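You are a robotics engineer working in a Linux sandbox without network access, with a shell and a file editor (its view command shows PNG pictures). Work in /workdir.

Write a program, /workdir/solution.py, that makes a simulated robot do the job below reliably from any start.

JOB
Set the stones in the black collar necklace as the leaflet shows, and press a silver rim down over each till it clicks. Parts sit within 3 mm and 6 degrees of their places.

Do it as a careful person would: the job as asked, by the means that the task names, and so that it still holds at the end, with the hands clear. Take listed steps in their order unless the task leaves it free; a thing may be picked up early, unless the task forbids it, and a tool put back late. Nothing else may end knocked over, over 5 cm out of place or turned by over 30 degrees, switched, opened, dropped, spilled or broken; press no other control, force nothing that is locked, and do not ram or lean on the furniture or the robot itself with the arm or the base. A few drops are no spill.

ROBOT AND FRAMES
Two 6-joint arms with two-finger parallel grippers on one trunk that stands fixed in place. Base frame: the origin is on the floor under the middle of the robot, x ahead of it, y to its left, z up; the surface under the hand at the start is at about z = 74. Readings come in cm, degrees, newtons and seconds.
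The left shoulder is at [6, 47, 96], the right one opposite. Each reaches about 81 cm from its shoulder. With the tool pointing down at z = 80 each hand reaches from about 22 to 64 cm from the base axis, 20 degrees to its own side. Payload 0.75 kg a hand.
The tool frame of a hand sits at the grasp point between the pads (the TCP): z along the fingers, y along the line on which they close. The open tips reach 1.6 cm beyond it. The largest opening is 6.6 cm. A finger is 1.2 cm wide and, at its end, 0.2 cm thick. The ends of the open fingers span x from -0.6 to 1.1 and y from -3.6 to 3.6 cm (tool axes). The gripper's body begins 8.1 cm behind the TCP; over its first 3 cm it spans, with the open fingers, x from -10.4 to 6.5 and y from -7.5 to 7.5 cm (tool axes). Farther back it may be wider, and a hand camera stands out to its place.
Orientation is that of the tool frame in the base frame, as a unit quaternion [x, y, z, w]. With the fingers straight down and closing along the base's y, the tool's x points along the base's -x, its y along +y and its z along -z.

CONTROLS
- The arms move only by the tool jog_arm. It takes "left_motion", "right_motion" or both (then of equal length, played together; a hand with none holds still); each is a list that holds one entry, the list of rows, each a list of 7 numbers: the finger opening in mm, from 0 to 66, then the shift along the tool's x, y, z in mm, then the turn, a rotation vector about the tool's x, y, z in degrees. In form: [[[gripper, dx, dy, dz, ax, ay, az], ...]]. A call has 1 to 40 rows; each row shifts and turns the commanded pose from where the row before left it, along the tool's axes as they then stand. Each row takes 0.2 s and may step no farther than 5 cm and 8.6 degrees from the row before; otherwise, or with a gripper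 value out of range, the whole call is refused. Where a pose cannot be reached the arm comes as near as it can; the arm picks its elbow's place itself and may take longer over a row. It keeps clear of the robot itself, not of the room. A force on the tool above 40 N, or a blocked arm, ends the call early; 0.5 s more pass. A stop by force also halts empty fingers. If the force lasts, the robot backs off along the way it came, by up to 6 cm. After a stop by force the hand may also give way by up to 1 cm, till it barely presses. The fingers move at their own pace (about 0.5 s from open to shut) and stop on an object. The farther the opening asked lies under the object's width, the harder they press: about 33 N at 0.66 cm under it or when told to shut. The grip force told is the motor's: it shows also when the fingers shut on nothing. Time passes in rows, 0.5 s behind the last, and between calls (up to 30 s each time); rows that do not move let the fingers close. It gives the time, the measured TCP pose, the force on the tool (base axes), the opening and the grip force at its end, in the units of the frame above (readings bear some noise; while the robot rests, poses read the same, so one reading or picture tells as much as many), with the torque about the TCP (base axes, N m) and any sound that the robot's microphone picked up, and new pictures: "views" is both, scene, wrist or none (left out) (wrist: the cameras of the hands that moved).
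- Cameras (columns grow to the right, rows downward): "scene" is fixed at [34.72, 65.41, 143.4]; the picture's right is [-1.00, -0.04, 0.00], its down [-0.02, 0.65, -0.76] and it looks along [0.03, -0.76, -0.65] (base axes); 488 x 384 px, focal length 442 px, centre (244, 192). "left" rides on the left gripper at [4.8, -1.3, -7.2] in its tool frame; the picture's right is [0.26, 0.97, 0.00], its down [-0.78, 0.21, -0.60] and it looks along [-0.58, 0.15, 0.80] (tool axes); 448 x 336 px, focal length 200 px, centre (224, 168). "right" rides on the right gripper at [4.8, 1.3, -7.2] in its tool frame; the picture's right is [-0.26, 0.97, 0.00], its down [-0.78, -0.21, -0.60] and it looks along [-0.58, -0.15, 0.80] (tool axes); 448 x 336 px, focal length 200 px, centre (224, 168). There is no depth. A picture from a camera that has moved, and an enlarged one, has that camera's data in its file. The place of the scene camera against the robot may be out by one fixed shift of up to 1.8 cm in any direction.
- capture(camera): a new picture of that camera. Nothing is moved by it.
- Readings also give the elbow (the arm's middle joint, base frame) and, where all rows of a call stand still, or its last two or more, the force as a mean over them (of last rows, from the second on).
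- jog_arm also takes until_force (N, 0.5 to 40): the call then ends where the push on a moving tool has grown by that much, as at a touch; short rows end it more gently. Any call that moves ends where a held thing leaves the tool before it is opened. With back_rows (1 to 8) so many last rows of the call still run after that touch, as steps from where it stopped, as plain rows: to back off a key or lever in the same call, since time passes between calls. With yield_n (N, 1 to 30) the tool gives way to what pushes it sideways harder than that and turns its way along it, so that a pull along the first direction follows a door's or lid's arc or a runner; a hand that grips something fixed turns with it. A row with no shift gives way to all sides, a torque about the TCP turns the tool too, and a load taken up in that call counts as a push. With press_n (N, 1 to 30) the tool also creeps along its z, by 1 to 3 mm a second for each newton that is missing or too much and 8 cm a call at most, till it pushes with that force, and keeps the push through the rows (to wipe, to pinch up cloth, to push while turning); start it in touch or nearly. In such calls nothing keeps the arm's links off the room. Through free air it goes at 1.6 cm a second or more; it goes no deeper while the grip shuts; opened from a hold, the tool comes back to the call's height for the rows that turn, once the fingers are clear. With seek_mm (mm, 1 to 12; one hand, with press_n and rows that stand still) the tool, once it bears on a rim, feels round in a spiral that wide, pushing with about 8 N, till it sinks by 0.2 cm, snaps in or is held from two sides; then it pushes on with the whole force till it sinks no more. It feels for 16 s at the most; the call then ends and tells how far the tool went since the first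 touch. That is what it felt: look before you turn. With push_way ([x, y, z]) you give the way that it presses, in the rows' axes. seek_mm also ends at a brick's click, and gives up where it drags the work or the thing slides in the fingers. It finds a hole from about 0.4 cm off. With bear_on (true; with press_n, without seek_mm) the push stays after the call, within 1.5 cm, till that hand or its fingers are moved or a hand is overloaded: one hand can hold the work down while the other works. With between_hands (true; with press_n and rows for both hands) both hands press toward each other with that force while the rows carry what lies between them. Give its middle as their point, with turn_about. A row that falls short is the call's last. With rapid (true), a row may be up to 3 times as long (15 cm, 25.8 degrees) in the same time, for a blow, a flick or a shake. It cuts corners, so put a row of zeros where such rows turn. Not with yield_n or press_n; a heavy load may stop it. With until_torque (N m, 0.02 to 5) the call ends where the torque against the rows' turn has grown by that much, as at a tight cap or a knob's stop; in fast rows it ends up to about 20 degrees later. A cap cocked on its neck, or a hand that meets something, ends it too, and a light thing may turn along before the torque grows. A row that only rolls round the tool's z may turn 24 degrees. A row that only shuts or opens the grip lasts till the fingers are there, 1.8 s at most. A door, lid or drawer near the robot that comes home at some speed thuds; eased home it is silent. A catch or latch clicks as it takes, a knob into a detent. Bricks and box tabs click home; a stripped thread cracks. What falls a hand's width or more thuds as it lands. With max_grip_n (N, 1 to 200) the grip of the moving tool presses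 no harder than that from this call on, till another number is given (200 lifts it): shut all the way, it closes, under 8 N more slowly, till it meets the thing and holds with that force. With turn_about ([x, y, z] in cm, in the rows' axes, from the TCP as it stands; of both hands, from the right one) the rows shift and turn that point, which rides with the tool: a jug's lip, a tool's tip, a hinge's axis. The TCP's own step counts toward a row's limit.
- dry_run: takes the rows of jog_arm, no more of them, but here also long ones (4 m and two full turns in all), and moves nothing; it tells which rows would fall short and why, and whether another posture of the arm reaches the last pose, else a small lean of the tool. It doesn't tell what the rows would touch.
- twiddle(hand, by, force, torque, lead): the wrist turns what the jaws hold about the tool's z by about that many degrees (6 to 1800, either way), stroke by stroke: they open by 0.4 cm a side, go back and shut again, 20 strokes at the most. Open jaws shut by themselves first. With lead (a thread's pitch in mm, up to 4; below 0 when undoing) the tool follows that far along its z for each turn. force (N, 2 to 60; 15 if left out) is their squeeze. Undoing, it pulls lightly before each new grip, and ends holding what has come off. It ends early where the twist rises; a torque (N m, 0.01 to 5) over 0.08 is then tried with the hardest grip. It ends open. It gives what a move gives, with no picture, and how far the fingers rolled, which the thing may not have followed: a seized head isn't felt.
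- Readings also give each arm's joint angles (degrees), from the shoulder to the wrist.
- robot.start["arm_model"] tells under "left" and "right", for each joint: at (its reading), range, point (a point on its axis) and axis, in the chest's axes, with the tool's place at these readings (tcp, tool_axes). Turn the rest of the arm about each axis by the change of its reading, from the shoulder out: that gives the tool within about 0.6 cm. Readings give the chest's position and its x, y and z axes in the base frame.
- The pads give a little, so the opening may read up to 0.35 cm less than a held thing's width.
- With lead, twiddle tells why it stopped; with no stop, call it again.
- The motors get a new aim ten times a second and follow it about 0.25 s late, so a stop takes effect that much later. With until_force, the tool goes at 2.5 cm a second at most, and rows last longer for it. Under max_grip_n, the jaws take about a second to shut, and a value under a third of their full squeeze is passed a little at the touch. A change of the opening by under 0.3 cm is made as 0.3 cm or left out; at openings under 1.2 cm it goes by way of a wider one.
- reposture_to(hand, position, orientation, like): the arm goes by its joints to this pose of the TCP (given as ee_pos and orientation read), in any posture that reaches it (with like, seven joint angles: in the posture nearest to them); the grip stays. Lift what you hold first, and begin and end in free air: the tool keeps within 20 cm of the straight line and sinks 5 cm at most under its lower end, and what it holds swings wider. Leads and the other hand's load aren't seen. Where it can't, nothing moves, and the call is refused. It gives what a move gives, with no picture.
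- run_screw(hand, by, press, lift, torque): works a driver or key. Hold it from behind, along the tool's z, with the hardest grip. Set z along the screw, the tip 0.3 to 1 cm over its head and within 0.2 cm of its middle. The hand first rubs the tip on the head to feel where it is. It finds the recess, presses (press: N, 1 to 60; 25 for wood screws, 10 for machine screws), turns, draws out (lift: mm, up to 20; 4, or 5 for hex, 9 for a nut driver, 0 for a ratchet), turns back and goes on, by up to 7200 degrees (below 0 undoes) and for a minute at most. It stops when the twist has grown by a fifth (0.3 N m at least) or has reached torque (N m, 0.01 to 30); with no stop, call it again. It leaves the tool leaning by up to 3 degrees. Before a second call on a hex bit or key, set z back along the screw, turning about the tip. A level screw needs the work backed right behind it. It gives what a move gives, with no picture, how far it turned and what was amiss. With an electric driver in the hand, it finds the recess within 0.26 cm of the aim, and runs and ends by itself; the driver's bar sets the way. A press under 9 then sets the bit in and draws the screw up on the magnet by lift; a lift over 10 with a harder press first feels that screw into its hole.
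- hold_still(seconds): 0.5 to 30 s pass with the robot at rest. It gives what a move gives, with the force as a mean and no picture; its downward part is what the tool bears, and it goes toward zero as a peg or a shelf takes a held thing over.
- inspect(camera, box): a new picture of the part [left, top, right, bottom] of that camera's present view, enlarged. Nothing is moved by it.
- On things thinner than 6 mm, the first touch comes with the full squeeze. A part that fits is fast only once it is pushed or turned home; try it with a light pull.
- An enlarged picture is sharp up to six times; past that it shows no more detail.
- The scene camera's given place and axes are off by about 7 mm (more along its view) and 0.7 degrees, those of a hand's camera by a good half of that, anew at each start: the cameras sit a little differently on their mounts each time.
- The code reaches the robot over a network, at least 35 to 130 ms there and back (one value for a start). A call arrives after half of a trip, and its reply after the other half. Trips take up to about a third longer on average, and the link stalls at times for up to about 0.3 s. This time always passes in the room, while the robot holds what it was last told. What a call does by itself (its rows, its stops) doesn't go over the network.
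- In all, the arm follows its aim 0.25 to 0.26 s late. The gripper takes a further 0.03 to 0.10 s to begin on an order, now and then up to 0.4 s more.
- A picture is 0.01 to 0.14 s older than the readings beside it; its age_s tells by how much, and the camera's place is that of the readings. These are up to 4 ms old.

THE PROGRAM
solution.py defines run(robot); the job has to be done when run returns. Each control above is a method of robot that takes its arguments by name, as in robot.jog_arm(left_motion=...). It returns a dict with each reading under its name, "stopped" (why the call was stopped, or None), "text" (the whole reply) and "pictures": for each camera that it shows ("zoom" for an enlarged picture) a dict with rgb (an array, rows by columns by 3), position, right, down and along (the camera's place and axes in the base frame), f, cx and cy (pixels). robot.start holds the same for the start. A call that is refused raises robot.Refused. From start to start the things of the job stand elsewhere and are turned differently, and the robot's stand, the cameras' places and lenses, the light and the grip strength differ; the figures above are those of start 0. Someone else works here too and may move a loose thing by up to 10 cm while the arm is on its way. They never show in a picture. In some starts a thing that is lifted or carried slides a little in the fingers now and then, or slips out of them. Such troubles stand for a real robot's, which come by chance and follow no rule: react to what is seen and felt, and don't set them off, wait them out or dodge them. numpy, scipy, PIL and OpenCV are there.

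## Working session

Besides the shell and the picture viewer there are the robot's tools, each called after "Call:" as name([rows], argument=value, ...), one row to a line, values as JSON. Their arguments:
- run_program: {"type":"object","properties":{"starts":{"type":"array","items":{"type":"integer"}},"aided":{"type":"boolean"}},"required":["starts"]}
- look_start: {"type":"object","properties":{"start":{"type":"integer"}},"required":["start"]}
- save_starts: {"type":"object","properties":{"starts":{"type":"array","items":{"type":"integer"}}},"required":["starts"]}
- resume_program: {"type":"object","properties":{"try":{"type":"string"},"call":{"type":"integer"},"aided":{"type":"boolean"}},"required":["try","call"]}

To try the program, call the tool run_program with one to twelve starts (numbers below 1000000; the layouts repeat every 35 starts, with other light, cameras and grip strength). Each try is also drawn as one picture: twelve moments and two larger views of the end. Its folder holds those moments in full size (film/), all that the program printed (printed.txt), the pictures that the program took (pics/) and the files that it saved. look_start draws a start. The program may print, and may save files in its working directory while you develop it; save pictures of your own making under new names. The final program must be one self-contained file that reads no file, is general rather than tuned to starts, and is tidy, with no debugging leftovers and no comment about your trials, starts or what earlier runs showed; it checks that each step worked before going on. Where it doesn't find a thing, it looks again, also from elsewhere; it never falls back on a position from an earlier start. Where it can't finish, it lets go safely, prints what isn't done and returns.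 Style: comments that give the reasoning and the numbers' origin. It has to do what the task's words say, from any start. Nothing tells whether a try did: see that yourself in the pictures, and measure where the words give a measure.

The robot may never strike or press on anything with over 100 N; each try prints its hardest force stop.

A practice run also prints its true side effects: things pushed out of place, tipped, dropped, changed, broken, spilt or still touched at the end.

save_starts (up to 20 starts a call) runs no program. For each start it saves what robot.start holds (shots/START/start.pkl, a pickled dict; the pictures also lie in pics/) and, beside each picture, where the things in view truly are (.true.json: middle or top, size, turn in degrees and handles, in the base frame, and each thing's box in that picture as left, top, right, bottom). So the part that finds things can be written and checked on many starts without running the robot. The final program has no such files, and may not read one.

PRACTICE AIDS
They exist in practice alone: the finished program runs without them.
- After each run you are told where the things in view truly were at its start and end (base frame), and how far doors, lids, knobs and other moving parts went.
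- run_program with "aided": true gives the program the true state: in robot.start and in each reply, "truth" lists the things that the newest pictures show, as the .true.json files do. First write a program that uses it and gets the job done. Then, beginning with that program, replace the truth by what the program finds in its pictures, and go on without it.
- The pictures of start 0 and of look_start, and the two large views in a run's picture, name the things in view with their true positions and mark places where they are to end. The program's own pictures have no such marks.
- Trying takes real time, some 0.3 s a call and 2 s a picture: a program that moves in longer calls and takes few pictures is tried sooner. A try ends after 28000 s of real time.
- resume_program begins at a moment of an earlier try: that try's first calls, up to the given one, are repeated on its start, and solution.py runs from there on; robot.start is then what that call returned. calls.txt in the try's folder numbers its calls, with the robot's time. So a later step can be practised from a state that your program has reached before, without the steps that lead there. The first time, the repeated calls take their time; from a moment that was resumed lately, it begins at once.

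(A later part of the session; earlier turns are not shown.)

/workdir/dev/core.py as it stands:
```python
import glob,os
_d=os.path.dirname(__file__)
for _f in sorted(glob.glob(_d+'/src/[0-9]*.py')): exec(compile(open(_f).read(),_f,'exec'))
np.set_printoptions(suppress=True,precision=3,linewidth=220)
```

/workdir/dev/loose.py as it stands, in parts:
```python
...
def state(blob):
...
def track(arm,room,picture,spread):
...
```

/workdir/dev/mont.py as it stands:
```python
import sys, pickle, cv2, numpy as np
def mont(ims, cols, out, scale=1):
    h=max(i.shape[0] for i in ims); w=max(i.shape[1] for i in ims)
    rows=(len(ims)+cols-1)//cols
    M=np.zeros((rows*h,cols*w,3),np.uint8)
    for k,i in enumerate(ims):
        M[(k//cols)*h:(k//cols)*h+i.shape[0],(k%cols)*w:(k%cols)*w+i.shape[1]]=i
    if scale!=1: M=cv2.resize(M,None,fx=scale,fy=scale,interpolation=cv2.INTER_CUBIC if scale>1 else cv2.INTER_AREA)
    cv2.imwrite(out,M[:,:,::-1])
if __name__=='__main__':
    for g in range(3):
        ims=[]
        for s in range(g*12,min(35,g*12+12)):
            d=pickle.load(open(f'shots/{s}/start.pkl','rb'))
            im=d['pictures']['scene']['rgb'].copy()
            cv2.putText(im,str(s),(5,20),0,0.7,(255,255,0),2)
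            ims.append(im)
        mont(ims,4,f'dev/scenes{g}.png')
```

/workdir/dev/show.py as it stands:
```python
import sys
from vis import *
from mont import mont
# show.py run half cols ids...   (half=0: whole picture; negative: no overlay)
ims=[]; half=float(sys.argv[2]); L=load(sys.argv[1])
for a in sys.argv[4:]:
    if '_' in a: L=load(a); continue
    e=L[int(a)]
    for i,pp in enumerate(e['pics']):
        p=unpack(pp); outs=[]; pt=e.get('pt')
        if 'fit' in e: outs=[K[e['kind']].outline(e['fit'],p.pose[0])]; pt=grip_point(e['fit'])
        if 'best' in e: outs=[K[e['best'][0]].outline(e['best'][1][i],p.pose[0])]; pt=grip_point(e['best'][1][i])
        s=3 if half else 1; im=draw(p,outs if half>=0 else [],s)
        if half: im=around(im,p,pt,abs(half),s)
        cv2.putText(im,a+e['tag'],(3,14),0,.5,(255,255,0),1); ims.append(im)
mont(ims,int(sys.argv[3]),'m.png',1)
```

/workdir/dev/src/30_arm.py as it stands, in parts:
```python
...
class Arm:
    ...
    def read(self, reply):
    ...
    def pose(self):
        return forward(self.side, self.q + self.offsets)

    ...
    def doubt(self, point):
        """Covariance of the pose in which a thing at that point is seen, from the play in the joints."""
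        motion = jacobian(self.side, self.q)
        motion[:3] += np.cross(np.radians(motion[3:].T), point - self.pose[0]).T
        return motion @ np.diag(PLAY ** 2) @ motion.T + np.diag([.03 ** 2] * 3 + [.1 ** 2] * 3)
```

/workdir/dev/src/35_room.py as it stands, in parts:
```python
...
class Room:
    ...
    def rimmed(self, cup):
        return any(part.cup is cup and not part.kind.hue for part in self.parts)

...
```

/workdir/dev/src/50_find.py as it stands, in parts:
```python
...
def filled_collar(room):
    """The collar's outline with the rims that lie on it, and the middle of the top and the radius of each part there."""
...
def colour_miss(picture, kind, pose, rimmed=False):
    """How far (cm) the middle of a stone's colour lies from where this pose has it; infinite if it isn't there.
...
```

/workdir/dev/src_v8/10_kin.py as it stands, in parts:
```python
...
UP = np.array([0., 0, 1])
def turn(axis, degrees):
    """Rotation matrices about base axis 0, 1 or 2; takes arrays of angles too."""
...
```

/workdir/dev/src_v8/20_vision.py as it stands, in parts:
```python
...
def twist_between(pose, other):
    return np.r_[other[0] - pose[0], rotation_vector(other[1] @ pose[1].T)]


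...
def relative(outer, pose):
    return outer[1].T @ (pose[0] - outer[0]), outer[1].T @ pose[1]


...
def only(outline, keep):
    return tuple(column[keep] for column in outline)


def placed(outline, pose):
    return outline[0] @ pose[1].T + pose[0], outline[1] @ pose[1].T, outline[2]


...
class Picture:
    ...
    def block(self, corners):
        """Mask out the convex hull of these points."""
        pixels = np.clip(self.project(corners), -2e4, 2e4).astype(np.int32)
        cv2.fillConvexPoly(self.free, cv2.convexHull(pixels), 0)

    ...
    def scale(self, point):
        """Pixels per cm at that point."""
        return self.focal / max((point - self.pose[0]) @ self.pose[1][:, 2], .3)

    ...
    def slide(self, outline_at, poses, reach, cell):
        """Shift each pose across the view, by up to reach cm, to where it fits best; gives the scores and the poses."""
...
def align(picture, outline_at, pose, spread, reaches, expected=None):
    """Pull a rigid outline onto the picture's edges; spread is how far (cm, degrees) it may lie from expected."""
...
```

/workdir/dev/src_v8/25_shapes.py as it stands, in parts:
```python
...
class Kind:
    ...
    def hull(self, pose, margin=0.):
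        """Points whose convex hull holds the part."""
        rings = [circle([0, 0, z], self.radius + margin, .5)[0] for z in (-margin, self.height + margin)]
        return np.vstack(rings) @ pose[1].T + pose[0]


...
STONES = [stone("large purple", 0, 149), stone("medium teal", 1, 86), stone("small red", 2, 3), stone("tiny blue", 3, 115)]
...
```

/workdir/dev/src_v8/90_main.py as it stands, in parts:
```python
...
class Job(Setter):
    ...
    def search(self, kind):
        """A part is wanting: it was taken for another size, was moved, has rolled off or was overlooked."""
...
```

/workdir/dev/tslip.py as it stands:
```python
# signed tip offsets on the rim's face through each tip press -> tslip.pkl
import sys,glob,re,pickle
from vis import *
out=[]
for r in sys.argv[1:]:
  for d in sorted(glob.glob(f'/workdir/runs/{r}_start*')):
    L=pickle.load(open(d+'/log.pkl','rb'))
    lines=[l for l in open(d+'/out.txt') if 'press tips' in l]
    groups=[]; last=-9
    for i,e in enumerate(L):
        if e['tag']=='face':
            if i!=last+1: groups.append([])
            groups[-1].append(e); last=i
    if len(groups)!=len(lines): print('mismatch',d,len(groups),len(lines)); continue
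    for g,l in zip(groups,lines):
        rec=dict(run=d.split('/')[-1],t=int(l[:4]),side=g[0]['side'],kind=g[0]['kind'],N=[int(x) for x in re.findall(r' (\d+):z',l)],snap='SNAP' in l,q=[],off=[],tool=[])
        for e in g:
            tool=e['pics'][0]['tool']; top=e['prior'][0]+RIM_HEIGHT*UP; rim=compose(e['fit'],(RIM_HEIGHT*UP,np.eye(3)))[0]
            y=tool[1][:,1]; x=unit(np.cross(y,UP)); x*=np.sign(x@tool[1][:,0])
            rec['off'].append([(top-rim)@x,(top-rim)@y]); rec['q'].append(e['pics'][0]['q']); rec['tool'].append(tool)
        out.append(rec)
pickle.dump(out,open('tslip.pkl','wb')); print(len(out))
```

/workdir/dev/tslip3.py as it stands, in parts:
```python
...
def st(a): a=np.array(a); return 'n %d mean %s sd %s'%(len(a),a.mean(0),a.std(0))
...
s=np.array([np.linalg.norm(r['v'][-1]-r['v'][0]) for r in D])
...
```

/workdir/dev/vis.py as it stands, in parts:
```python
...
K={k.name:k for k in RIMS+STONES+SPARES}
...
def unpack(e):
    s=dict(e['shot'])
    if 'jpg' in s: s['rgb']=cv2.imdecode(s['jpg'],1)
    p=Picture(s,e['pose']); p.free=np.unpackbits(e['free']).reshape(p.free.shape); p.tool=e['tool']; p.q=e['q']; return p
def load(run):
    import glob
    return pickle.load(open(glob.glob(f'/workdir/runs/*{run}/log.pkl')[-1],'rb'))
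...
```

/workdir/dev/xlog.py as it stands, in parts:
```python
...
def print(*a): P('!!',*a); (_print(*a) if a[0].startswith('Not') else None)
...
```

```bash
cd /workdir/dev; grep -A22 "def track_collar" src_v8/50_find.py | tail -8; cat > bench.py <<'E'
from loose import *
import os,time
from multiprocessing import Pool
cv2.setNumThreads(1)
def visible(room,picture):
    outline, posts = filled_collar(room)
    eye = relative(room.collar, picture.pose)[0]
    for top, radius in posts:
        points = outline[0]
        shares = np.linspace(0, 1, 4)[:, None, None] * (top[2] + .1 - points[:, 2:]) / (eye[2] - points[:, 2:])
        apart = np.linalg.norm((points + shares * (eye - points) - top)[..., :2], axis=2).min(0)
        outline = only(outline, (apart > radius + .08) | (points[:, 2] > top[2] - .01))
    return outline
def multi(spread,depths,turns,top,k,reaches=(.2,.12,3,2,2)):
    def f(arm,room,picture):
        outline=visible(room,picture); position,axes=room.collar; scale=picture.scale(position); at=lambda pose: placed(outline,pose)
        merits,guesses=picture.slide(at,[(position+d*UP,turn(2,a)@axes) for d in depths for a in turns],1,2)
        cov=2*arm.doubt(position)+np.diag(spread)**2; inv=np.linalg.inv(cov)
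        fits=[align(picture,at,guesses[i],cov,[r*scale if r<1 else r for r in reaches],room.collar) for i in np.argsort(-merits)[:top]]
        def worth(fit):
            t=twist_between(room.collar,fit.pose); return fit.matched/max(fit.length,1)-k*t@inv@t
        return max(fits,key=worth)
    return f
V=dict(v8=lambda a,r,p: track(a,r,p,[.1,.1,.1,.1,.1,.3]),v9=track_collar,
  m1=multi([.15,.15,.1,.1,.1,1.5],(-.4,0,.4),(-3,-1.5,0,1.5,3),3,0),
  m2=multi([.2,.2,.25,.7,.7,1.5],(-.4,0,.4),(-3,-1.5,0,1.5,3),3,0),
  m3=multi([.2,.2,.25,.7,.7,1.5],(-.4,0,.4),(-3,-1.5,0,1.5,3),3,.004),
  m4=multi([.4,.4,.4,1.5,1.5,2],(-.4,0,.4),(-3,-1.5,0,1.5,3),3,.004))
exec(open('benchv.py').read()) if os.path.exists('benchv.py') else 0
def prep(o):
    e=o['e']; arms,room=state(o['blob']); arm=arms[e['side']]; p=unpack(e['pics'][0]); arm.q=p.q; room.collar=e['collar']; free=p.free.copy()
    cup=min(room.cups,key=lambda c:abs(c.angle-o['cup']))
    if e['tag']=='watch': p.block(K[e['kind']].hull(e['prior'],.05)); free=p.free.copy()
    else: p.block(K[e['kind']].hull(cup.pose(room.collar),.3))
    return arm,room,p,cup,free
def one(j):
    o=B[j]; arm,room,p,cup,free=prep(o); masked=p.free; res={}
    for n in NAMES:
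        p.free=masked; p.fields={}; f=V[n](arm,room,p); p.free=free
        if o['e']['tag']=='colour': miss=colour_miss(p,K[o['e']['kind']],cup.pose(f.pose))
        else:
            nb=min((c for c in room.cups if c.size==cup.size-1),key=lambda c:abs(c.angle-cup.angle)); miss=colour_miss(p,STONES[nb.size],nb.pose(f.pose),room.rimmed(nb))
        res[n]=(f.matched/max(f.length,.1),f.length,miss,cup.pose(f.pose)[0],twist_between(room.collar,f.pose),p.pose[0])
    return res
if __name__=='__main__':
    B=pickle.load(open('bench.pkl','rb')); NAMES=sys.argv[1:]; t=time.time()
    with Pool(2) as pool: R=pool.map(one,range(len(B)),20)
    for n in NAMES: pickle.dump([r[n] for r in R],open(f'bench_{n}.pkl','wb'))
    pickle.dump([{k:v for k,v in o.items() if k not in('e','blob')}|dict(tag=o['e']['tag'],kind=o['e']['kind']) for o in B],open('bench_meta.pkl','wb')); print(time.time()-t)
E
cat > bench2.py <<'E'
import pickle,sys,numpy as np
M=pickle.load(open('bench_meta.pkl','rb'))
for n in sys.argv[1:]:
    R=pickle.load(open(f'bench_{n}.pkl','rb')); s='%-4s'%n
    for name,sel in (('col',lambda m:m['tag']=='colour'),('hovS',lambda m:m['tag']=='watch' and 'stone' in m['kind']),('hovR',lambda m:m['tag']=='watch' and 'rim' in m['kind'])):
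        x=np.array([(r[0],r[2]) for m,r in zip(M,R) if sel(m)]); ok=np.isfinite(x[:,1]); c=x[ok,1]
        s+=' | %s share %.3f p5 %.2f miss %.3f p95 %.2f >.15:%d/%d'%(name,x[:,0].mean(),np.percentile(x[:,0],5),c.mean(),np.percentile(c,95),(c>.15).sum(),len(c))
        if name!='col':
            d=np.array([R[i][3]-R[i-1][3] for i in range(1,len(M)) if sel(M[i]) and sel(M[i-1]) and M[i]['grp']==M[i-1]['grp'] and M[i]['run']==M[i-1]['run']]); h=np.hypot(*d[:,:2].T)
            s+=' jump %.3f >.15:%d z%.3f'%(h.mean(),(h>.15).sum(),abs(d[:,2]).mean())
    print(s)
E
export OMP_NUM_THREADS=1 OPENBLAS_NUM_THREADS=1; python3 bench.py v8 v9 m1 m2 m3 m4; python3 bench2.py v8 v9 m1 m2 m3 m4
```

```text
def directions(tilts, spacing):
    """Unit vectors with these tilts from upright, about that many degrees apart all round."""
    return np.vstack([turn(2, np.linspace(0, 360, max(round(360 * np.sin(np.radians(tilt)) / spacing), 1), endpoint=False))
                      @ turn(1, tilt)[:, 2] for tilt in tilts])


def resting(room, kind, ray_from, point, axis):
261.0393249988556
v8   | col share 0.809 p5 0.65 miss 0.052 p95 0.21 >.15:14/212 | hovS share 0.828 p5 0.72 miss 0.084 p95 0.22 >.15:67/403 jump 0.034 >.15:11 z0.034 | hovR share 0.790 p5 0.70 miss 0.073 p95 0.17 >.15:37/438 jump 0.031 >.15:0 z0.040
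v9   | col share 0.816 p5 0.69 miss 0.055 p95 0.24 >.15:15/214 | hovS share 0.832 p5 0.74 miss 0.085 p95 0.22 >.15:71/405 jump 0.037 >.15:13 z0.039 | hovR share 0.795 p5 0.71 miss 0.073 p95 0.17 >.15:40/441 jump 0.032 >.15:0 z0.042
m1   | col share 0.823 p5 0.70 miss 0.058 p95 0.24 >.15:16/214 | hovS share 0.839 p5 0.75 miss 0.086 p95 0.22 >.15:66/404 jump 0.032 >.15:4 z0.041 | hovR share 0.801 p5 0.73 miss 0.075 p95 0.18 >.15:45/446 jump 0.033 >.15:4 z0.040
m2   | col share 0.831 p5 0.71 miss 0.056 p95 0.19 >.15:13/214 | hovS share 0.849 p5 0.79 miss 0.087 p95 0.22 >.15:68/402 jump 0.034 >.15:3 z0.047 | hovR share 0.807 p5 0.74 miss 0.075 p95 0.18 >.15:44/444 jump 0.033 >.15:1 z0.047
m3   | col share 0.831 p5 0.71 miss 0.056 p95 0.25 >.15:14/214 | hovS share 0.849 p5 0.79 miss 0.086 p95 0.22 >.15:66/402 jump 0.034 >.15:3 z0.047 | hovR share 0.807 p5 0.74 miss 0.074 p95 0.18 >.15:43/444 jump 0.032 >.15:1 z0.044
m4   | col share 0.836 p5 0.73 miss 0.058 p95 0.20 >.15:16/214 | hovS share 0.853 p5 0.79 miss 0.088 p95 0.22 >.15:71/401 jump 0.033 >.15:4 z0.047 | hovR share 0.812 p5 0.75 miss 0.073 p95 0.17 >.15:35/444 jump 0.034 >.15:2 z0.049
```

```bash
cd /workdir/dev; cat > bench3.py <<'E'
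import pickle,sys,numpy as np
np.set_printoptions(suppress=True,precision=2,linewidth=220)
M=pickle.load(open('bench_meta.pkl','rb')); N=sys.argv[2:]; R={n:pickle.load(open(f'bench_{n}.pkl','rb')) for n in N}
for j,m in enumerate(M):
    r=[R[n][j] for n in N]
    if eval(sys.argv[1]): print(j,m['run'][:3]+'_'+m['run'][9:],m['i'],m['tag'][:3],m['kind'][:8],m['cup'],' | '.join('%.2f m%.2f %s'%(x[0],x[2],(x[3]-r[0][3]).round(2)) for x in r),'L%.0f'%r[0][1],r[-1][4].round(1))
E
python3 bench3.py "m['tag']=='colour' and any(.15<x[2]<9 for x in r)" v8 m2 m4; echo; python3 bench3.py "m['run']=='051_start154' and m['cup']>70 and m['tag']=='watch'" v8 m2 m4
```

```text
75 042_111 276 col tiny blu -73.95 0.81 m0.15 [0. 0. 0.] | 0.81 m0.16 [ 0.   -0.   -0.01] | 0.81 m0.16 [ 0.   -0.   -0.01] L135 [ 0.2 -0.1  0.   0.1 -0.4 -0.4]
257 042_116 232 col small re 73.95 0.79 m0.25 [0. 0. 0.] | 0.79 m0.26 [ 0.  0. -0.] | 0.79 m0.25 [ 0. -0. -0.] L132 [ 0.1  0.1  0.1  0.1 -0.4 -0.1]
473 049_128 259 col small re 73.95 0.75 m0.27 [0. 0. 0.] | 0.75 m0.27 [ 0. -0.  0.] | 0.75 m0.27 [-0. -0.  0.] L135 [ 0.2  0.   0.  -0.  -0.3  0.3]
688 049_133 296 col small re -73.95 0.45 minf [0. 0. 0.] | 0.77 m0.28 [ 0.6  -0.09  0.28] | 0.77 m0.28 [ 0.61 -0.09  0.29] L132 [-0.2  0.5  0.4  1.1 -2.2  3.7]
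694 049_133 306 col small re -73.95 0.72 m0.29 [0. 0. 0.] | 0.77 m0.30 [0.03 0.03 0.11] | 0.77 m0.30 [0.03 0.03 0.12] L57 [ 0.   0.   0.5  0.5 -2.   0.2]
695 049_133 308 col tiny blu -73.95 0.71 m0.16 [0. 0. 0.] | 0.72 m0.13 [0.02 0.03 0.11] | 0.74 m0.11 [0.04 0.04 0.17] L40 [ 0.   0.   0.5  0.7 -2.   0.2]
932 049_139 309 col small re -73.95 0.75 m0.27 [0. 0. 0.] | 0.75 m0.26 [-0.   -0.    0.06] | 0.75 m0.26 [-0.01 -0.    0.05] L129 [ 0.2 -0.1 -0.  -0.   0.  -1.7]
1084 050_143 82 col tiny blu -73.95 0.79 m0.21 [0. 0. 0.] | 0.87 m0.16 [ 0.1  -0.06  0.3 ] | 0.87 m0.16 [ 0.1  -0.06  0.32] L26 [ 0.1 -0.1  0.4  0.4 -2.2  0. ]
1316 050_149 99 col tiny blu -73.95 0.81 m0.05 [0. 0. 0.] | 0.83 m0.14 [-0.09  0.    0.09] | 0.87 m0.17 [-0.1   0.    0.09] L21 [ 0.  -0.   0.2  0.9 -1.1 -1.1]
1361 050_150 76 col tiny blu 73.95 0.84 m0.04 [0. 0. 0.] | 0.66 m0.27 [ 0.2  -0.22  0.3 ] | 0.67 m0.28 [ 0.21 -0.22  0.31] L14 [-0.1 -0.2  0.4 -0.1  0.6 -1.8]
1422 050_151 250 col small re 73.95 0.81 m0.30 [0. 0. 0.] | 0.81 m0.30 [ 0.    0.   -0.01] | 0.80 m0.30 [ 0.   -0.   -0.01] L133 [ 0.1  0.1  0.   0.  -0.3 -0.1]
1461 051_152 286 col small re 73.95 0.80 m0.28 [0. 0. 0.] | 0.80 m0.28 [ 0.    0.   -0.01] | 0.80 m0.28 [ 0.    0.   -0.01] L135 [ 0.1  0.1  0.1 -0.  -0.4 -0.3]
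1477 051_153 94 col tiny blu -73.95 0.77 m0.04 [0. 0. 0.] | 0.81 m0.07 [-0.02  0.01 -0.05] | 0.86 m0.18 [-0.11  0.    0.15] L22 [ 0.  -0.   0.2  0.8 -1.6 -1.4]
1503 051_154 51 col small re 51.45 0.65 m0.24 [0. 0. 0.] | 0.86 m0.04 [0.23 0.08 0.25] | 0.87 m0.04 [0.23 0.08 0.25] L30 [ 0.2  0.   0.4 -0.8  0.1 -0.3]
1514 051_154 83 col tiny blu 73.95 0.74 m0.24 [0. 0. 0.] | 0.83 m0.08 [0.4  0.01 0.38] | 0.83 m0.08 [0.4  0.01 0.38] L25 [ 0.1 -0.1  0.6 -0.7 -1.1 -2. ]
1529 051_154 107 col tiny blu 73.95 0.63 m0.20 [0. 0. 0.] | 0.72 m0.12 [0.28 0.11 0.37] | 0.78 m0.15 [0.32 0.13 0.5 ] L27 [ 0.2  0.1  0.8 -1.5 -2.5 -0.7]
1605 051_156 67 col small re 51.45 0.77 m0.05 [0. 0. 0.] | 0.82 m0.24 [-0.16 -0.1  -0.08] | 0.82 m0.24 [-0.16 -0.1  -0.08] L30 [-0.1 -0.   0.  -0.6 -0.3  0.9]
1799 051_161 86 col tiny blu 73.95 0.83 m0.35 [0. 0. 0.] | 0.85 m0.36 [0.   0.   0.06] | 0.84 m0.36 [0.  0.  0.1] L24 [ 0.  -0.   0.1 -0.1 -1.3 -0. ]
1836 051_161 262 col small re -73.95 0.75 m0.28 [0. 0. 0.] | 0.75 m0.28 [ 0. -0. -0.] | 0.75 m0.28 [ 0.   -0.   -0.01] L134 [ 0.2  0.1  0.   0.2 -0.4 -0.2]

1512 051_154 81 wat tiny blu 73.95 0.81 m0.23 [0. 0. 0.] | 0.84 m0.22 [0.06 0.04 0.18] | 0.84 m0.21 [0.06 0.05 0.2 ] L27 [ 0.3  0.1  0.6 -0.8 -1.   0.8]
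1513 051_154 82 wat tiny blu 73.95 0.80 m0.22 [0. 0. 0.] | 0.84 m0.21 [0.05 0.04 0.15] | 0.84 m0.21 [0.06 0.05 0.17] L28 [ 0.3  0.1  0.6 -0.8 -1.   0.8]
1516 051_154 94 wat tiny blu 73.95 0.68 m0.12 [0. 0. 0.] | 0.81 m0.13 [ 0.28 -0.    0.42] | 0.83 m0.12 [0.28 0.   0.45] L26 [ 0.2  0.3  0.7 -1.3 -1.8 -0.1]
1517 051_154 95 wat tiny blu 73.95 0.67 m0.15 [0. 0. 0.] | 0.82 m0.09 [-0.07 -0.01  0.08] | 0.83 m0.08 [-0.06 -0.01  0.11] L27 [ 0.2  0.3  0.6 -1.4 -1.7 -0. ]
1518 051_154 96 wat tiny blu 73.95 0.62 m0.05 [0. 0. 0.] | 0.83 m0.09 [0.29 0.02 0.42] | 0.83 m0.08 [0.29 0.02 0.44] L27 [ 0.2  0.2  0.7 -1.4 -1.8 -0.1]
1519 051_154 97 wat tiny blu 73.95 0.62 m0.12 [0. 0. 0.] | 0.82 m0.09 [ 0.08 -0.09  0.32] | 0.83 m0.08 [ 0.1  -0.08  0.36] L28 [ 0.2  0.2  0.7 -1.3 -1.8 -0.2]
1520 051_154 98 wat tiny blu 73.95 0.62 m0.12 [0. 0. 0.] | 0.81 m0.09 [ 0.11 -0.06  0.37] | 0.82 m0.09 [ 0.12 -0.05  0.39] L27 [ 0.2  0.3  0.6 -1.4 -1.6 -0. ]
1521 051_154 99 wat tiny blu 73.95 0.66 m0.11 [0. 0. 0.] | 0.84 m0.09 [0.09 0.06 0.23] | 0.85 m0.09 [0.11 0.07 0.26] L27 [ 0.2  0.3  0.6 -1.2 -1.8 -0.1]
1522 051_154 100 wat tiny blu 73.95 0.66 m0.07 [0. 0. 0.] | 0.82 m0.09 [ 0.28 -0.    0.41] | 0.83 m0.09 [0.28 0.   0.44] L28 [ 0.2  0.2  0.6 -1.3 -1.8 -0.1]
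1523 051_154 101 wat tiny blu 73.95 0.65 m0.12 [0. 0. 0.] | 0.79 m0.11 [0.04 0.03 0.1 ] | 0.82 m0.11 [0.06 0.04 0.14] L26 [ 0.2  0.3  0.6 -1.3 -1.6 -0.1]
1524 051_154 102 wat tiny blu 73.95 0.64 m0.11 [0. 0. 0.] | 0.84 m0.10 [ 0.14 -0.06  0.4 ] | 0.84 m0.10 [ 0.15 -0.06  0.42] L25 [ 0.2  0.3  0.6 -1.2 -1.7 -0.1]
1525 051_154 103 wat tiny blu 73.95 0.64 m0.10 [0. 0. 0.] | 0.82 m0.09 [0.08 0.05 0.18] | 0.84 m0.08 [0.09 0.05 0.22] L27 [ 0.2  0.3  0.7 -1.3 -1.8 -0.1]
1526 051_154 104 wat tiny blu 73.95 0.70 m0.07 [0. 0. 0.] | 0.84 m0.09 [ 0.28 -0.01  0.42] | 0.85 m0.09 [ 0.3  -0.    0.46] L26 [ 0.2  0.3  0.6 -1.2 -1.8 -0.1]
1527 051_154 105 wat tiny blu 73.95 0.62 m0.12 [0. 0. 0.] | 0.81 m0.11 [ 0.1  -0.06  0.36] | 0.82 m0.11 [ 0.12 -0.06  0.39] L27 [ 0.2  0.2  0.6 -1.4 -1.6 -0. ]
1528 051_154 106 wat tiny blu 73.95 0.63 m0.11 [0. 0. 0.] | 0.83 m0.09 [ 0.14 -0.05  0.4 ] | 0.84 m0.09 [ 0.14 -0.04  0.42] L27 [ 0.2  0.2  0.7 -1.4 -1.7 -0.1]
1543 051_154 250 wat tiny rim 73.95 0.66 m0.14 [0. 0. 0.] | 0.75 m0.16 [-0.    0.06  0.18] | 0.77 m0.15 [0.04 0.02 0.07] L19 [ 0.2  0.1 -0.   1.3  1.  -0.4]
1544 051_154 251 wat tiny rim 73.95 0.75 m0.11 [0. 0. 0.] | 0.74 m0.11 [ 0.01 -0.01 -0.  ] | 0.77 m0.11 [-0.03  0.03 -0.11] L19 [ 0.3  0.3 -0.2  1.5  1.8  1.1]
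1545 051_154 252 wat tiny rim 73.95 0.71 m0.03 [0. 0. 0.] | 0.78 m0.07 [ 0.1  -0.08  0.16] | 0.79 m0.09 [ 0.11 -0.07  0.15] L18 [ 0.2  0.1 -0.   0.8  1.3 -0.4]
1546 051_154 253 wat tiny rim 73.95 0.71 m0.19 [0. 0. 0.] | 0.73 m0.21 [-0.01  0.06  0.16] | 0.76 m0.22 [-0.01  0.07  0.14] L18 [ 0.2  0.2  0.3 -0.1 -1.4 -0. ]
1547 051_154 254 wat tiny rim 73.95 0.70 m0.15 [0. 0. 0.] | 0.75 m0.15 [0.01 0.03 0.07] | 0.76 m0.15 [0.01 0.03 0.07] L19 [ 0.2  0.2  0.2  0.7 -0.9  0.1]
```

```bash
cd /workdir/dev; cat > land.py <<'E'
import sys,glob,re,numpy as np
np.set_printoptions(suppress=True,precision=2,linewidth=220)
rows=[]
for r in sys.argv[1:]:
  for d in sorted(glob.glob(f'/workdir/runs/{r}_start*')):
    ls=open(d+'/out.txt').read().split('\n'); last=None
    for i,l in enumerate(ls):
        if 'PLAN' in l: plan=l
        if ' over #' in l: last=np.array(l[l.rindex('[')+1:-1].split(),float); n=len([1 for x in ls[i-14:i+1] if ' over #' in x])
        if 'press grip' in l and 'landed' in l:
            ld=np.array(re.search(r'landed \[(.*?)\]',l)[1].split(),float); nxt=' '.join(ls[i+1:i+4]); s=re.search(r'refit sits #\d+ \S+ \[(.*?)\] (\S+)',nxt)
            sit=np.array(s[1].split(),float) if s else np.zeros(3)
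            rows.append((d[-3:],plan.split()[2],re.search(r'(left|right)',plan)[1],last,ld,'True' in l,'SITS True' in nxt,sit))
for k in ('large','medium','small','tiny'):
    R=[r for r in rows if r[1]==k]; h=np.array([np.hypot(*r[4][:2]) for r in R]); print(k,len(R),'landed xy mean %.2f p90 %.2f'%(h.mean(),np.percentile(h,90)),'mean vec',np.mean([r[4] for r in R],0),'snap in grip',sum(r[5] for r in R),'bad',sum(not r[6] for r in R))
for r in rows:
    if r[1] in('tiny',) or not r[6]: print(*r)
E
python3 land.py 051; grep ready ../runs/051_start154/out.txt; python3 tslip.py 051; cat tslip3.py
```

```text
large 12 landed xy mean 0.08 p90 0.13 mean vec [0.05 0.03 0.12] snap in grip 0 bad 0
medium 22 landed xy mean 0.08 p90 0.14 mean vec [0.05 0.03 0.15] snap in grip 0 bad 0
small 23 landed xy mean 0.06 p90 0.14 mean vec [ 0.05 -0.    0.14] snap in grip 0 bad 1
tiny 23 landed xy mean 0.10 p90 0.20 mean vec [ 0.06 -0.01  0.18] snap in grip 5 bad 2
152 tiny right [-0.04 -0.02  0.7 ] [0.02 0.02 0.08] False True [-0.01  0.04  0.17]
152 tiny left [-0.01  0.03  0.75] [ 0.09 -0.05  0.19] False True [ 0.05 -0.05  0.17]
153 tiny right [ 0.11 -0.07  0.58] [ 0.02 -0.01  0.02] False True [-0.08 -0.07  0.2 ]
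153 tiny left [-0.02  0.07  0.74] [ 0.04 -0.12  0.05] False True [ 0.01 -0.04  0.15]
154 tiny right [-0.04 -0.03  0.84] [ 0.02 -0.01  0.13] False True [ 0.04 -0.02  0.15]
154 tiny left [ 0.04 -0.08  0.8 ] [ 0.12 -0.14  0.33] False False [ 0.11 -0.38 -0.02]
155 tiny left [ 0.09 -0.04  0.94] [ 0.02 -0.2   0.29] False True [-0.09 -0.03  0.25]
155 tiny right [-0.02 -0.06  0.76] [0.03 0.03 0.14] True True [ 0.01 -0.01  0.17]
156 tiny right [0.01 0.04 0.84] [0.06 0.07 0.43] False True [0.01 0.02 0.22]
156 tiny right [0.03 0.06 0.76] [0.1  0.11 0.31] False True [-0.   -0.09  0.22]
157 tiny right [-0.07 -0.01  0.67] [ 0.04 -0.02  0.08] True True [-0.05 -0.03  0.17]
157 tiny left [0.03 0.02 0.83] [ 0.18 -0.1   0.3 ] False True [ 0.01 -0.    0.21]
158 small left [-0.04  0.02  0.97] [ 0.18 -0.14  0.32] False False [ 0.25 -0.26  0.22]
158 tiny left [0.02 0.   0.92] [ 0.03 -0.09  0.14] False True [0.05 0.04 0.17]
158 tiny right [-0.06 -0.04  0.66] [-0.04 -0.03  0.22] False True [0.01 0.08 0.17]
159 tiny right [-0.01 -0.03  0.8 ] [ 0.01 -0.    0.09] False True [0.04 0.02 0.14]
159 tiny left [ 0.07 -0.01  0.85] [-0.    0.05  0.09] False True [0.04 0.01 0.19]
161 tiny left [-0.02 -0.02  0.81] [-0.04 -0.    0.12] True True [0.04 0.04 0.12]
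161 tiny right [0.09 0.   0.86] [0.2  0.17 0.26] False False [0.27 0.29 0.18]
161 tiny right [-0.11 -0.04  0.66] [0.12 0.11 0.23] True True [-0.01 -0.06  0.17]
162 tiny right [ 0.01 -0.06  0.86] [ 0.09 -0.02  0.12] False True [ 0.07 -0.02  0.2 ]
162 tiny left [ 0.01 -0.02  0.72] [ 0.06 -0.06  0.17] True True [ 0.02 -0.01  0.2 ]
163 tiny right [-0.06 -0.06  0.69] [-0.02 -0.03  0.14] False True [ 0.02 -0.04  0.2 ]
163 tiny left [ 0.04 -0.06  0.78] [0.13 0.01 0.19] False True [0.01 0.01 0.2 ]
  69 ready [52.27  0.42 74.81] [-0.3 -0.2  0.3 -0.4 -0.2 -0.5] [-0.3  1.  -1.3  0.3  1.1  2.8]
76
from core import *
import pickle
np.set_printoptions(suppress=True,precision=2,linewidth=200)
D=[r for r in pickle.load(open('tslip.pkl','rb')) if len(r['off'])>1 and max(r['N'])>3]
for r in D:
    off=np.array(r['off']); q=np.array(r['q']); tool=r['tool'][0]
    y=tool[1][:,1]; x=unit(np.cross(y,UP)); x*=np.sign(x@tool[1][:,0])
    J=jacobian(r['side'],q[0]); T=J[:3]+np.cross(np.radians(J[3:].T),tool[1][:,2]*TIP_Z).T
    rad=unit((tool[0]-SHOULDER[r['side']])*[1,1,0]); tan=np.cross(UP,rad); tan*=np.sign(tan@T[:,3]*-T[2,3])  # tan: the way J4's pull drives the tip
    v=np.outer(off[:,0],x)+np.outer(off[:,1],y)
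    pulls=np.degrees(-np.degrees(T[2])/100/STIFFNESS)  # per newton
    r.update(v=np.c_[v@rad,v@tan],T=np.array([rad@T,tan@T,T[2]]),pulls=pulls,q=q,lean=slant_of(tool[1][2]),zr=tool[1][:,2]@rad,zt=tool[1][:,2]@tan)
def st(a): a=np.array(a); return 'n %d mean %s sd %s'%(len(a),a.mean(0),a.std(0))
M=[r for r in D if len(r['N'])>2]
print('3->10 slip rad,tan',st([r['v'][1]-r['v'][0] for r in M]))
print('10->16+relax     ',st([r['v'][-1]-r['v'][1] for r in M]))
print('3->10snap+relax  ',st([r['v'][-1]-r['v'][0] for r in D if len(r['N'])==2]))
for j in range(6):
    a=np.array([r['pulls'][j]*7 for r in M]); b=np.array([r['q'][1][j]-r['q'][0][j] for r in M]); c=np.array([r['q'][-1][j]-r['q'][1][j] for r in M])
    print('joint',j,'pull rms %.2f'%np.sqrt((a**2).mean()),'3->10 moved/pull %.2f resid %.2f'%(a@b/(a@a),(b-a*(a@b/(a@a))).std()),'mean %.2f'%b.mean(),'| after %.2f resid %.2f mean %.2f'%(a@c/(a@a),(c-a*(a@c/(a@a))).std(),c.mean()))
print('large slips')
for r in sorted(D,key=lambda r:-np.linalg.norm(r['v'][-1]-r['v'][0]))[:22]:
    print(r['run'][9:],r['t'],r['side'][0],r['kind'][:5],'lean %.0f'%r['lean'],r['N'][-1],r['snap'],'slip',r['v'][-1]-r['v'][0],'z rad/tan %.2f %.2f'%(r['zr'],r['zt']),'q',r['q'][0][1:5].round(0),'dq',(r['q'][-1]-r['q'][0])[:5])
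s=np.array([np.linalg.norm(r['v'][-1]-r['v'][0]) for r in D])
for name,f in (('zr',lambda r:r['zr']),('zt',lambda r:abs(r['zt'])),('elbow',lambda r:r['q'][0][2]),('wrist',lambda r:r['q'][0][4]),('roll',lambda r:abs(r['q'][0][3])),('lean',lambda r:r['lean'])):
    a=np.array([f(r) for r in D]); e=np.percentile(a,[0,25,50,75,100]); print(name,e,[ (s[(a>=e[i])&(a<=e[i+1])].mean().round(2),(s[(a>=e[i])&(a<=e[i+1])]>.22).sum()) for i in range(4)].__str__().replace('np.float64','').replace('np.int64',''))
```

```bash
cd /workdir/dev; cat > tslip4.py <<'E'
exec(open('tslip3.py').read().split("def st(a)")[0].replace("if len(r['off'])>1 and max(r['N'])>3","if len(r['off'])>1"))
import re
sh={}
for r in D:
    ls=open(f"/workdir/runs/{r['run']}/out.txt").read().split('\n'); i=[k for k,l in enumerate(ls) if 'press tips' in l and int(l[:4])==r['t']][0]
    s=[l for l in ls[:i] if 'SHARES' in l][-1].split()[-2:]; r['F']=[int(x) for x in re.findall(r'F\d+/(-?\d+)',ls[i])]
    if r['snap']: sh.setdefault(tuple(s),[]).append(r)
for s,R in sorted(sh.items()):
    v=np.array([r['v'][-1]-r['v'][0] for r in R]); n=np.linalg.norm(v,axis=1); y=np.array([abs(r['off'][-1][1]) for r in R])
    print(s,len(R),'slip mean %.3f p90 %.2f max %.2f'%(n.mean(),np.percentile(n,90),n.max()),'vec',v.mean(0),'end y mean %.3f max %.2f'%(y.mean(),y.max()),'N',np.bincount([r['N'][-1] for r in R])[[3,10,16]] if max(r['N'][-1] for r in R)==16 else [r['N'][-1] for r in R],'Fmax',np.mean([max(r['F']) for r in R]).round(1),max(max(r['F']) for r in R))
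E
python3 tslip4.py
```

```text
('0.25', '0.2') 23 slip mean 0.048 p90 0.12 max 0.18 vec [ 0.03 -0.  ] end y mean 0.093 max 0.27 N [16, 16, 16, 10, 16, 16, 16, 16, 16, 10, 16, 16, 16, 16, 16, 16, 16, 16, 16, 21, 16, 21, 16] Fmax 21.6 28
('0.4', '0.55') 25 slip mean 0.054 p90 0.10 max 0.16 vec [-0.02 -0.  ] end y mean 0.052 max 0.19 N [10, 16, 16, 21, 16, 16, 16, 10, 16, 16, 16, 16, 16, 16, 16, 16, 16, 10, 16, 16, 10, 16, 16, 16, 16] Fmax 19.3 23
('1', '1') 23 slip mean 0.149 p90 0.28 max 0.33 vec [-0.1   0.02] end y mean 0.069 max 0.30 N [16, 10, 16, 16, 16, 16, 10, 16, 16, 16, 16, 16, 16, 10, 16, 16, 16, 16, 16, 16, 21, 10, 16] Fmax 19.8 26
```

```bash
cd /workdir/dev; python3 show.py 051_start154 3 4 257 258 259 260 261 262; grep -h -B8 "isn't as wide" ../runs/04[29]_*/out.txt ../runs/05[01]_*/out.txt | grep "PLAN\|isn't as wide" | cut -c1-170
```

```text
 433 PLAN tiny blue stone [50.2  8.1 75.9] T3 cup 73.95 left cost 1.9 slant 24 lean 27 pad [-0.12  0.    1.56] open 2.8
 446 !! Trying again: what the fingers hold isn't as wide as the tiny blue stone.
1042 PLAN tiny rim [50.3  7.8 76.3] T11 cup 73.95 left cost 6.3 slant 33 lean 23 pad [-0.   0.   1.4] open 3.6
1058 !! Trying again: what the fingers hold isn't as wide as the tiny rim.
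 889 PLAN small rim [29.6 -1.7 74.5] T0 cup 51.45 left cost 2.8 slant 0 lean 0 pad [0.36 0.   1.36] open 3.9
 908 !! Trying again: what the fingers hold isn't as wide as the small rim.
 416 PLAN tiny blue stone [ 58.8 -12.1  75.5] T180 cup -73.95 right cost 32.9 slant -144 lean 36 pad [0.3  0.   1.44] open 2.8
 431 !! Trying again: what the fingers hold isn't as wide as the tiny blue stone.
```

```bash
cd /workdir/dev; cat src/60_plan.py; sed -n 135,200p src/35_room.py
```

```text
# ---------------------------------------------------------------- choosing a grasp
# The fingers always close level and across the part's axis. A grasp then has one angle of its own, its slant:
# the lean that the tool has when the part in it is level.
TIP_GAP = .25                   # the fingertips stay this far over the part's base, so that it can enter its cup
LEAN_RANGE = -56, 46            # beyond these the gripper's body is lower than the fingertips' ground
ON_EDGE = 93                    # a part is top-heavy: from under 87 degrees it rocks over, from over 99 it falls
HEADINGS = np.arange(0, 360, 7.5)
DETOUR = 14                     # the cost of laying a part down and taking it up again


def wrapped(degrees):
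    return (degrees + 180) % 360 - 180


def slant_of(axis_in_tool):
    return np.degrees(np.arctan2(axis_in_tool[..., 0], -axis_in_tool[..., 2]))


def pad_point(limits):
    """Where the grip point goes in the tool frame: as far inside the pads as it can while, for each (lean, depth)
    of the limits, the fingertips reach no more than the depth below it."""
    x, back = (grid.ravel() for grid in np.meshgrid(np.arange(-.2, .9, .02), np.arange(0, .7, .02)))
    inside = np.min([back, x - TIP_BACK + SLOPE_BACK * back, TIP_FRONT + SLOPE_FRONT * back - x], 0)
    worth = np.minimum(inside, .45) - .05 * (abs(x - .35) + back)
    for lean, depth in limits:
        sine, cosine = np.sin(np.radians(lean)), np.cos(np.radians(lean))
        worth -= 10 * np.maximum(back * cosine + np.maximum((x - TIP_BACK) * sine, (x - TIP_FRONT) * sine) - depth, 0)
    best = worth.argmax()
    return np.array([x[best], 0, TIP_Z - back[best]])


def flop(arm, q):
    """Near 1 where the hand's weight doesn't hold the wrist to one side of its play, so that it may swing unseen."""
    elbow, wrist, tcp, axes = links(arm.side, q)
    moment = np.cross(tcp + axes @ [-2, 0, -10] - wrist, UP)
    forearm = unit(wrist - elbow)
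    about = np.stack([forearm, unit(np.cross(forearm, axes[..., 2]))])
    return np.exp(-((about * moment).sum(-1) / .8) ** 2).sum(0)


def stance_cost(arm, room, poses, opening, posts, beside_board=False):
    """What speaks against having the tool in each of these poses; infinite where it can't be."""
    q = arm.joints_for(poses)
    cost = strain(q)
    good = np.flatnonzero(np.isfinite(cost))
    if len(good):
        local = hand_points(opening)
        body = local[:, 2] < -8
        points = poses[0][good, None] + local @ np.swapaxes(poses[1][good], 1, 2)
        gaps, height = room.gaps(points, posts), points[..., 2] - room.board_top
        board = above(room.beside_board(points), height)
        fingers = np.minimum(gaps, board if beside_board else np.inf)[:, ~body].min(1)
        hand = np.min([gaps, board, height + BOARD_THICK], 0)[:, body].min(1)
        cost[good] += np.where((fingers > -.2) & (hand > .15), 0, np.inf) + .7 * flop(arm, q[good]) \
            + 6 * np.exp(-np.maximum(fingers, -.2) / .15) + np.exp(-np.maximum(fingers, 0) / .6) \
            + 5 * np.exp(-np.maximum(hand, 0) / .5)
    return cost


def repeats(axes, part):
    """What has failed is better not done the same way again: a cost for each earlier stance within 22 degrees."""
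    return sum(3 * (np.einsum("nij,ij->n", axes, before) > 2.85) for before in part.stances)


@dataclass
class Put:
    cost: float
    axes: np.ndarray
    spot: np.ndarray = None  # where the grip point is to be; None for the part's cup
    tilt: float = 0


@dataclass
class Plan:
    cost: float
    arm: Arm
    axes: np.ndarray
    pad: np.ndarray
    opening: float


class Planner:
    """Finds how a part can be brought to a cup, or a step nearer to it."""

    def __init__(self, arms, room, part, cup):
        self.arms, self.room, self.part, self.cup, self.kind = arms, room, part, cup, part.kind
        self.lies_in = room.cup_near(part.pose[0], 1)
        self.posts = room.posts([part, self.lies_in] if self.lies_in else [part])
        self.posts_at_cup = room.posts([part, cup])
        self.spots = {}
        # What setting the part costs at best, and the arms that come near that.
        costs = [min(self.into_cup(arm, slant, pad_point([(slant, GRIP_HEIGHT - TIP_GAP)])).cost for slant in range(-36, 39, 6))
                 for arm in arms]
        self.least = min(costs)
        self.takers = [arm for arm, cost in zip(arms, costs) if cost <= self.least + 4]

    def into_cup(self, arm, slant, pad):
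        if not -40 <= slant <= 40:
            return Put(np.inf, None)
        axes = tool_axes(HEADINGS, slant)
        point = grip_point(self.cup.pose(self.room.collar))
        cost = stance_cost(arm, self.room, (point - axes @ pad, axes), 2 * self.kind.radius + .3, self.posts_at_cup)
        # From about 22 degrees of lean the camera sees the cup best.
        return Put(cost.min() + ((slant - 22) / 30) ** 2, axes[cost.argmin()])

    def free_spots(self, arm, takers):
        """A few places with nothing near, in easy reach of this arm and of one of those that take the part on."""
        if (arm, takers) not in self.spots:
            room = self.room
            grid = np.array([[x, y, 0.] for x in range(28, 58, 2) for y in range(-36, 37, 2)])
            room_round = np.min([(np.linalg.norm(grid[:, None, :2] - self.posts[:, :2], axis=2) - self.posts[:, 3]).min(1),
                                 abs(room.beside_board(grid)) + .5], 0)

            def stretch(hand):
                return (np.maximum(abs(np.linalg.norm((grid - SHOULDER[hand.side])[:, :2], axis=1) - 46) - 5, 0) / 5) ** 2

            cost = stretch(arm) + np.min([stretch(taker) for taker in takers], 0) + 60 * np.exp(-room_round / 1.1) \
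                + .02 * np.linalg.norm((grid - self.part.middle)[:, :2], axis=1) + .1 * np.maximum(32 - grid[:, 0], 0)
            spots = self.spots[arm, takers] = []
            for _ in range(3):
                best = grid[cost.argmin()]
                spots.append((cost.min(), best + room.ground(best) * UP))
                cost = np.where(np.linalg.norm(grid - best, axis=1) < 7, np.inf, cost)
        return self.spots[arm, takers]

    def onto_table(self, arm, slant, pad):
        """Lay the part flat, or nearly so that it drops flat. Where the tool can't lean far enough for that, as with
        a part that lay upside down, stand it on its edge: that leaves a quarter turn for the next grasp."""
        best = Put(np.inf, None)
        tilts = [tilt for size in (0, 10, 20, ON_EDGE, ON_EDGE + 4) for tilt in {size, -size}
                 if LEAN_RANGE[0] <= wrapped(slant + tilt) <= LEAN_RANGE[1]]
        for tilt in [tilt for tilt in tilts if abs(tilt) < 45] or tilts:
            lean, on_edge = wrapped(slant + tilt), abs(tilt) > 45
            axes = tool_axes(HEADINGS, lean)
            for spot_cost, spot in self.free_spots(arm, (arm,) if on_edge else tuple(self.takers)):
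                point = spot + self.kind.rest_height(tilt) * UP
                cost = spot_cost + stance_cost(arm, self.room, (point - axes @ pad, axes), 2 * self.kind.radius + 1.2, self.posts)
                if on_edge:
                    # The next grasp comes from the side of the part's top.
                    again = tool_axes(HEADINGS + 180 * (tilt < 0), 36)
                    cost += DETOUR + abs(tilt) - ON_EDGE + stance_cost(arm, self.room, (point - again @ pad, again), 2 * self.kind.radius + 1.2, self.posts)
                else:
                    cost += (tilt / 10) ** 2
                if DETOUR + cost.min() < best.cost:
                    best = Put(DETOUR + cost.min(), axes[cost.argmin()], point, tilt)
        return best

    def grasps(self):
        """The ways to take the part as it lies, each with its slant."""
        part, kind, room = self.part, self.kind, self.room
        level = abs(part.axis[2]) > .96
        azimuth = np.degrees(np.arctan2(part.axis[1], part.axis[0]))
        point = grip_point(part.pose)
        depth = kind.rest_height(part.tilt) - TIP_GAP + .05 * (part.tilt > 90)
        if self.lies_in and kind.hue:
            # The fingers have to close over the cup's wall, or they take the collar.
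            depth = np.clip(point[2] - room.board_top - CUP_TOP - .2, .03, depth)
        for headings in [HEADINGS] if level else [azimuth + back + np.array([-6, 0, 6]) for back in (0, 180)]:
            upright = part.axis @ tool_axes(headings, 0)
            for slant in range(-180, 180, 3):
                leans = wrapped(slant - slant_of(upright))
                lean = np.median(leans)
                if not LEAN_RANGE[0] <= lean <= LEAN_RANGE[1]:
                    continue
                # The fingertips keep off the ground here, and off it again when the part is level or on its edge.
                later = (slant, GRIP_HEIGHT - TIP_GAP) if LEAN_RANGE[0] - 20 <= slant <= LEAN_RANGE[1] + 20 else \
                    (slant - ON_EDGE * np.sign(slant), kind.radius - TIP_GAP)
                pad = pad_point([(lean, depth), later])
                axes = tool_axes(headings, leans)
                extra = (upright[:, 1] / .08) ** 2 + np.where((leans < LEAN_RANGE[0]) | (leans > LEAN_RANGE[1]), np.inf, 0)
                # From a low camera the part's distance is unsure, and caught off its middle it is squeezed out.
                extra += repeats(axes, part) + (max(-lean - 15, 0) / 8) ** 2
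                for arm in self.arms:
                    for spare in (1.2, .6):
                        opening = 2 * kind.radius + spare
                        cost = extra + (1.2 - spare) * 3 + stance_cost(arm, room, (point - axes @ pad, axes), opening, self.posts,
                                                                       level and room.beside_board(point) > .4)
                        if np.isfinite(cost.min()):
                            yield slant, Plan(cost.min(), arm, axes[cost.argmin()], pad, opening)
                        if cost.min() < 3 or not np.isfinite(strain(arm.joints_for((point - axes @ pad, axes)))).any():
                            break

    def best(self):
        """The grasp that is best together with what follows it, or None."""
        grasps = sorted(self.grasps(), key=lambda entry: entry[1].cost)
        least, best = np.inf, None
        for slant, plan in grasps:
            if plan.cost < least:
                total = plan.cost + self.into_cup(plan.arm, slant, plan.pad).cost
                least, best = (total, plan) if total < least else (least, best)
        for slant, plan in grasps:
            if plan.cost + DETOUR + self.least < least:
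                total = plan.cost + self.onto_table(plan.arm, slant, plan.pad).cost + self.least
                least, best = (total, plan) if total < least else (least, best)
        if best:
            best.cost = least
        return best


def pressing(arms, room, rim, arm_out):
    """How to press on a rim's top face with both fingertips, or None. The tool always leans a little, so that it is
    known which corner of the tips bears; but not much, since a leaning wrist gives way under the push."""
    radius, posts = STONE_RADII[rim.kind.size], room.posts([rim.cup])
    top = rim.cup.pose(room.collar, CUP_FLOOR + RIM_HEIGHT)[0]
    best = Plan(np.inf, None, None, None, 2 * radius + .12)  # the face runs from 0.15 within the radius to 0.35 beyond
    for arm in arms:
        for lean in (-15, -9, 9, 15, 21, 27, 33, 39):
            axes, corner = tool_axes(HEADINGS, lean), np.array([TIP_BACK if lean > 0 else TIP_FRONT, 0, TIP_Z])
            poses = top - axes @ corner, axes
            cost = stance_cost(arm, room, poses, best.opening, posts) + repeats(axes, rim) + (lean / 25) ** 2 + (lean < 0) \
                + .3 * np.nan_to_num(effort(arm.joints_for(poses), arm.q)) + 1.5 * (arm is not arm_out)
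            if cost.min() < best.cost:
                best = Plan(cost.min(), arm, axes[cost.argmin()], corner, best.opening)
    return best if best.arm else None

    def posts(self, without=()):
        """Everything on the table and the board as upright cylinders: x, y, top and radius."""
        posts = [(*self.collar[0] + DISC_TOP * UP, COLLAR_RADIUS)]
        posts += [(*cup.pose(self.collar, CUP_TOP)[0], STONE_RADII[cup.size] + CUP_WALL)
                  for cup in self.cups if cup not in without]
        for part in self.parts:
            if part in without or part.cup in without:
                continue
            kind = part.kind
            if part.cup and kind.hue:
                posts += [(*part.pose[0] + SHOULDER_HEIGHT * UP, kind.radius),
                          (*part.pose[0] + kind.height * UP, kind.radius - LEDGE - .1)]
            else:
                # Only a part that is home is known to the mm.
                hull = kind.hull(part.pose, 0 if part.cup else .25)
                posts.append((*part.middle[:2], hull[:, 2].max(), np.linalg.norm((hull - part.middle)[:, :2], axis=1).max()))
        return np.array(posts)

    def gaps(self, points, posts):
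        """Distance of points from the nearest of the posts and the furniture."""
        gaps = self.furniture(points)
        low = points[..., 2] < self.board_top + 5
        near = points[low]
        gap = above(np.linalg.norm(near[:, None, :2] - posts[:, :2], axis=2) - posts[:, 3], near[:, 2:] - posts[:, 2])
        gaps[low] = np.minimum(gaps[low], gap.min(1))
        return gaps

    def headroom(self, poses):
        """How far the open hand and its load stay from the furniture and above all that lies about."""
        points = poses[0][..., None, :] + np.vstack([CORNERS, self.load]) @ np.swapaxes(poses[1], -1, -2)
        return np.minimum(self.furniture(points), points[..., 2] - self.board_top - TALLEST).min(-1)


def strain(q):
    """How awkward a posture is; infinite where the arm can't take it or follows its aim badly."""
    _, shoulder, elbow, forearm, wrist, roll = np.moveaxis(q, -1, 0)
    with np.errstate(invalid="ignore"):
        # Nearly stretched, or with the wrist nearly straight, small steps of the hand need large ones of the joints.
        fine = (shoulder < 67) & (elbow > 34) & (elbow < 165) & (abs(forearm) < 100) & (wrist > 18) & (wrist < 120) \
            & (abs(roll) < 168)
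    cost = (np.maximum(60 - elbow, 0) / 11) ** 2 + (np.maximum(35 - wrist, 0) / 12) ** 2 + (forearm / 70) ** 2 \
        + (np.maximum(abs(roll) - 150, 0) / 20) ** 2 + (np.maximum(elbow - 140, 0) / 15) ** 2
    return np.where(fine, cost, np.inf)


def effort(q, other):
    """About the seconds that the arm takes between two postures."""
    return (abs(q - other) * [1.5, 1.5, 1.5, 1, 1, 1]).max(-1) / 40


def route(arm, room, start, goal):
    """Joint angles along a free way on which the TCP goes straight if it can, or None."""
    q = np.linspace(start, goal, 21)
    position, axes = forward(arm.side, q + arm.offsets)
    line = np.linspace(position[0], position[-1], 21)
    need = min(room.headroom((position[[0, -1]], axes[[0, -1]])).min() - .3, 1)
    # On the way the hand may be a cm lower than it is told, so a low way is arched.
    least = min(.25 * np.linalg.norm(line[-1, :2] - line[0, :2]), max(2.5 - need, 0))
    for share, arch in ((1, least), (1, 3), (.5, 3), (0, 3), (.5, 6), (0, 6), (0, 10), (1, 0), (0, 0)):
        way = position + share * (line - position) + arch * np.sin(np.linspace(0, np.pi, 21))[:, None] * UP
        path = arm.joints_for((way, axes)) if share or arch else q
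        with np.errstate(invalid="ignore"):
            smooth = abs(np.diff(path, axis=0)).max() < 25 and path[:, 2].min() > min(start[2], goal[2], 32) - 1 \
                and (path > Q_MIN + 2).all() and (path < Q_MAX - 2).all() and path[:, 4].min() > min(start[4], goal[4], 12) - 1
        if smooth and room.headroom((way, axes)).min() > need:
```

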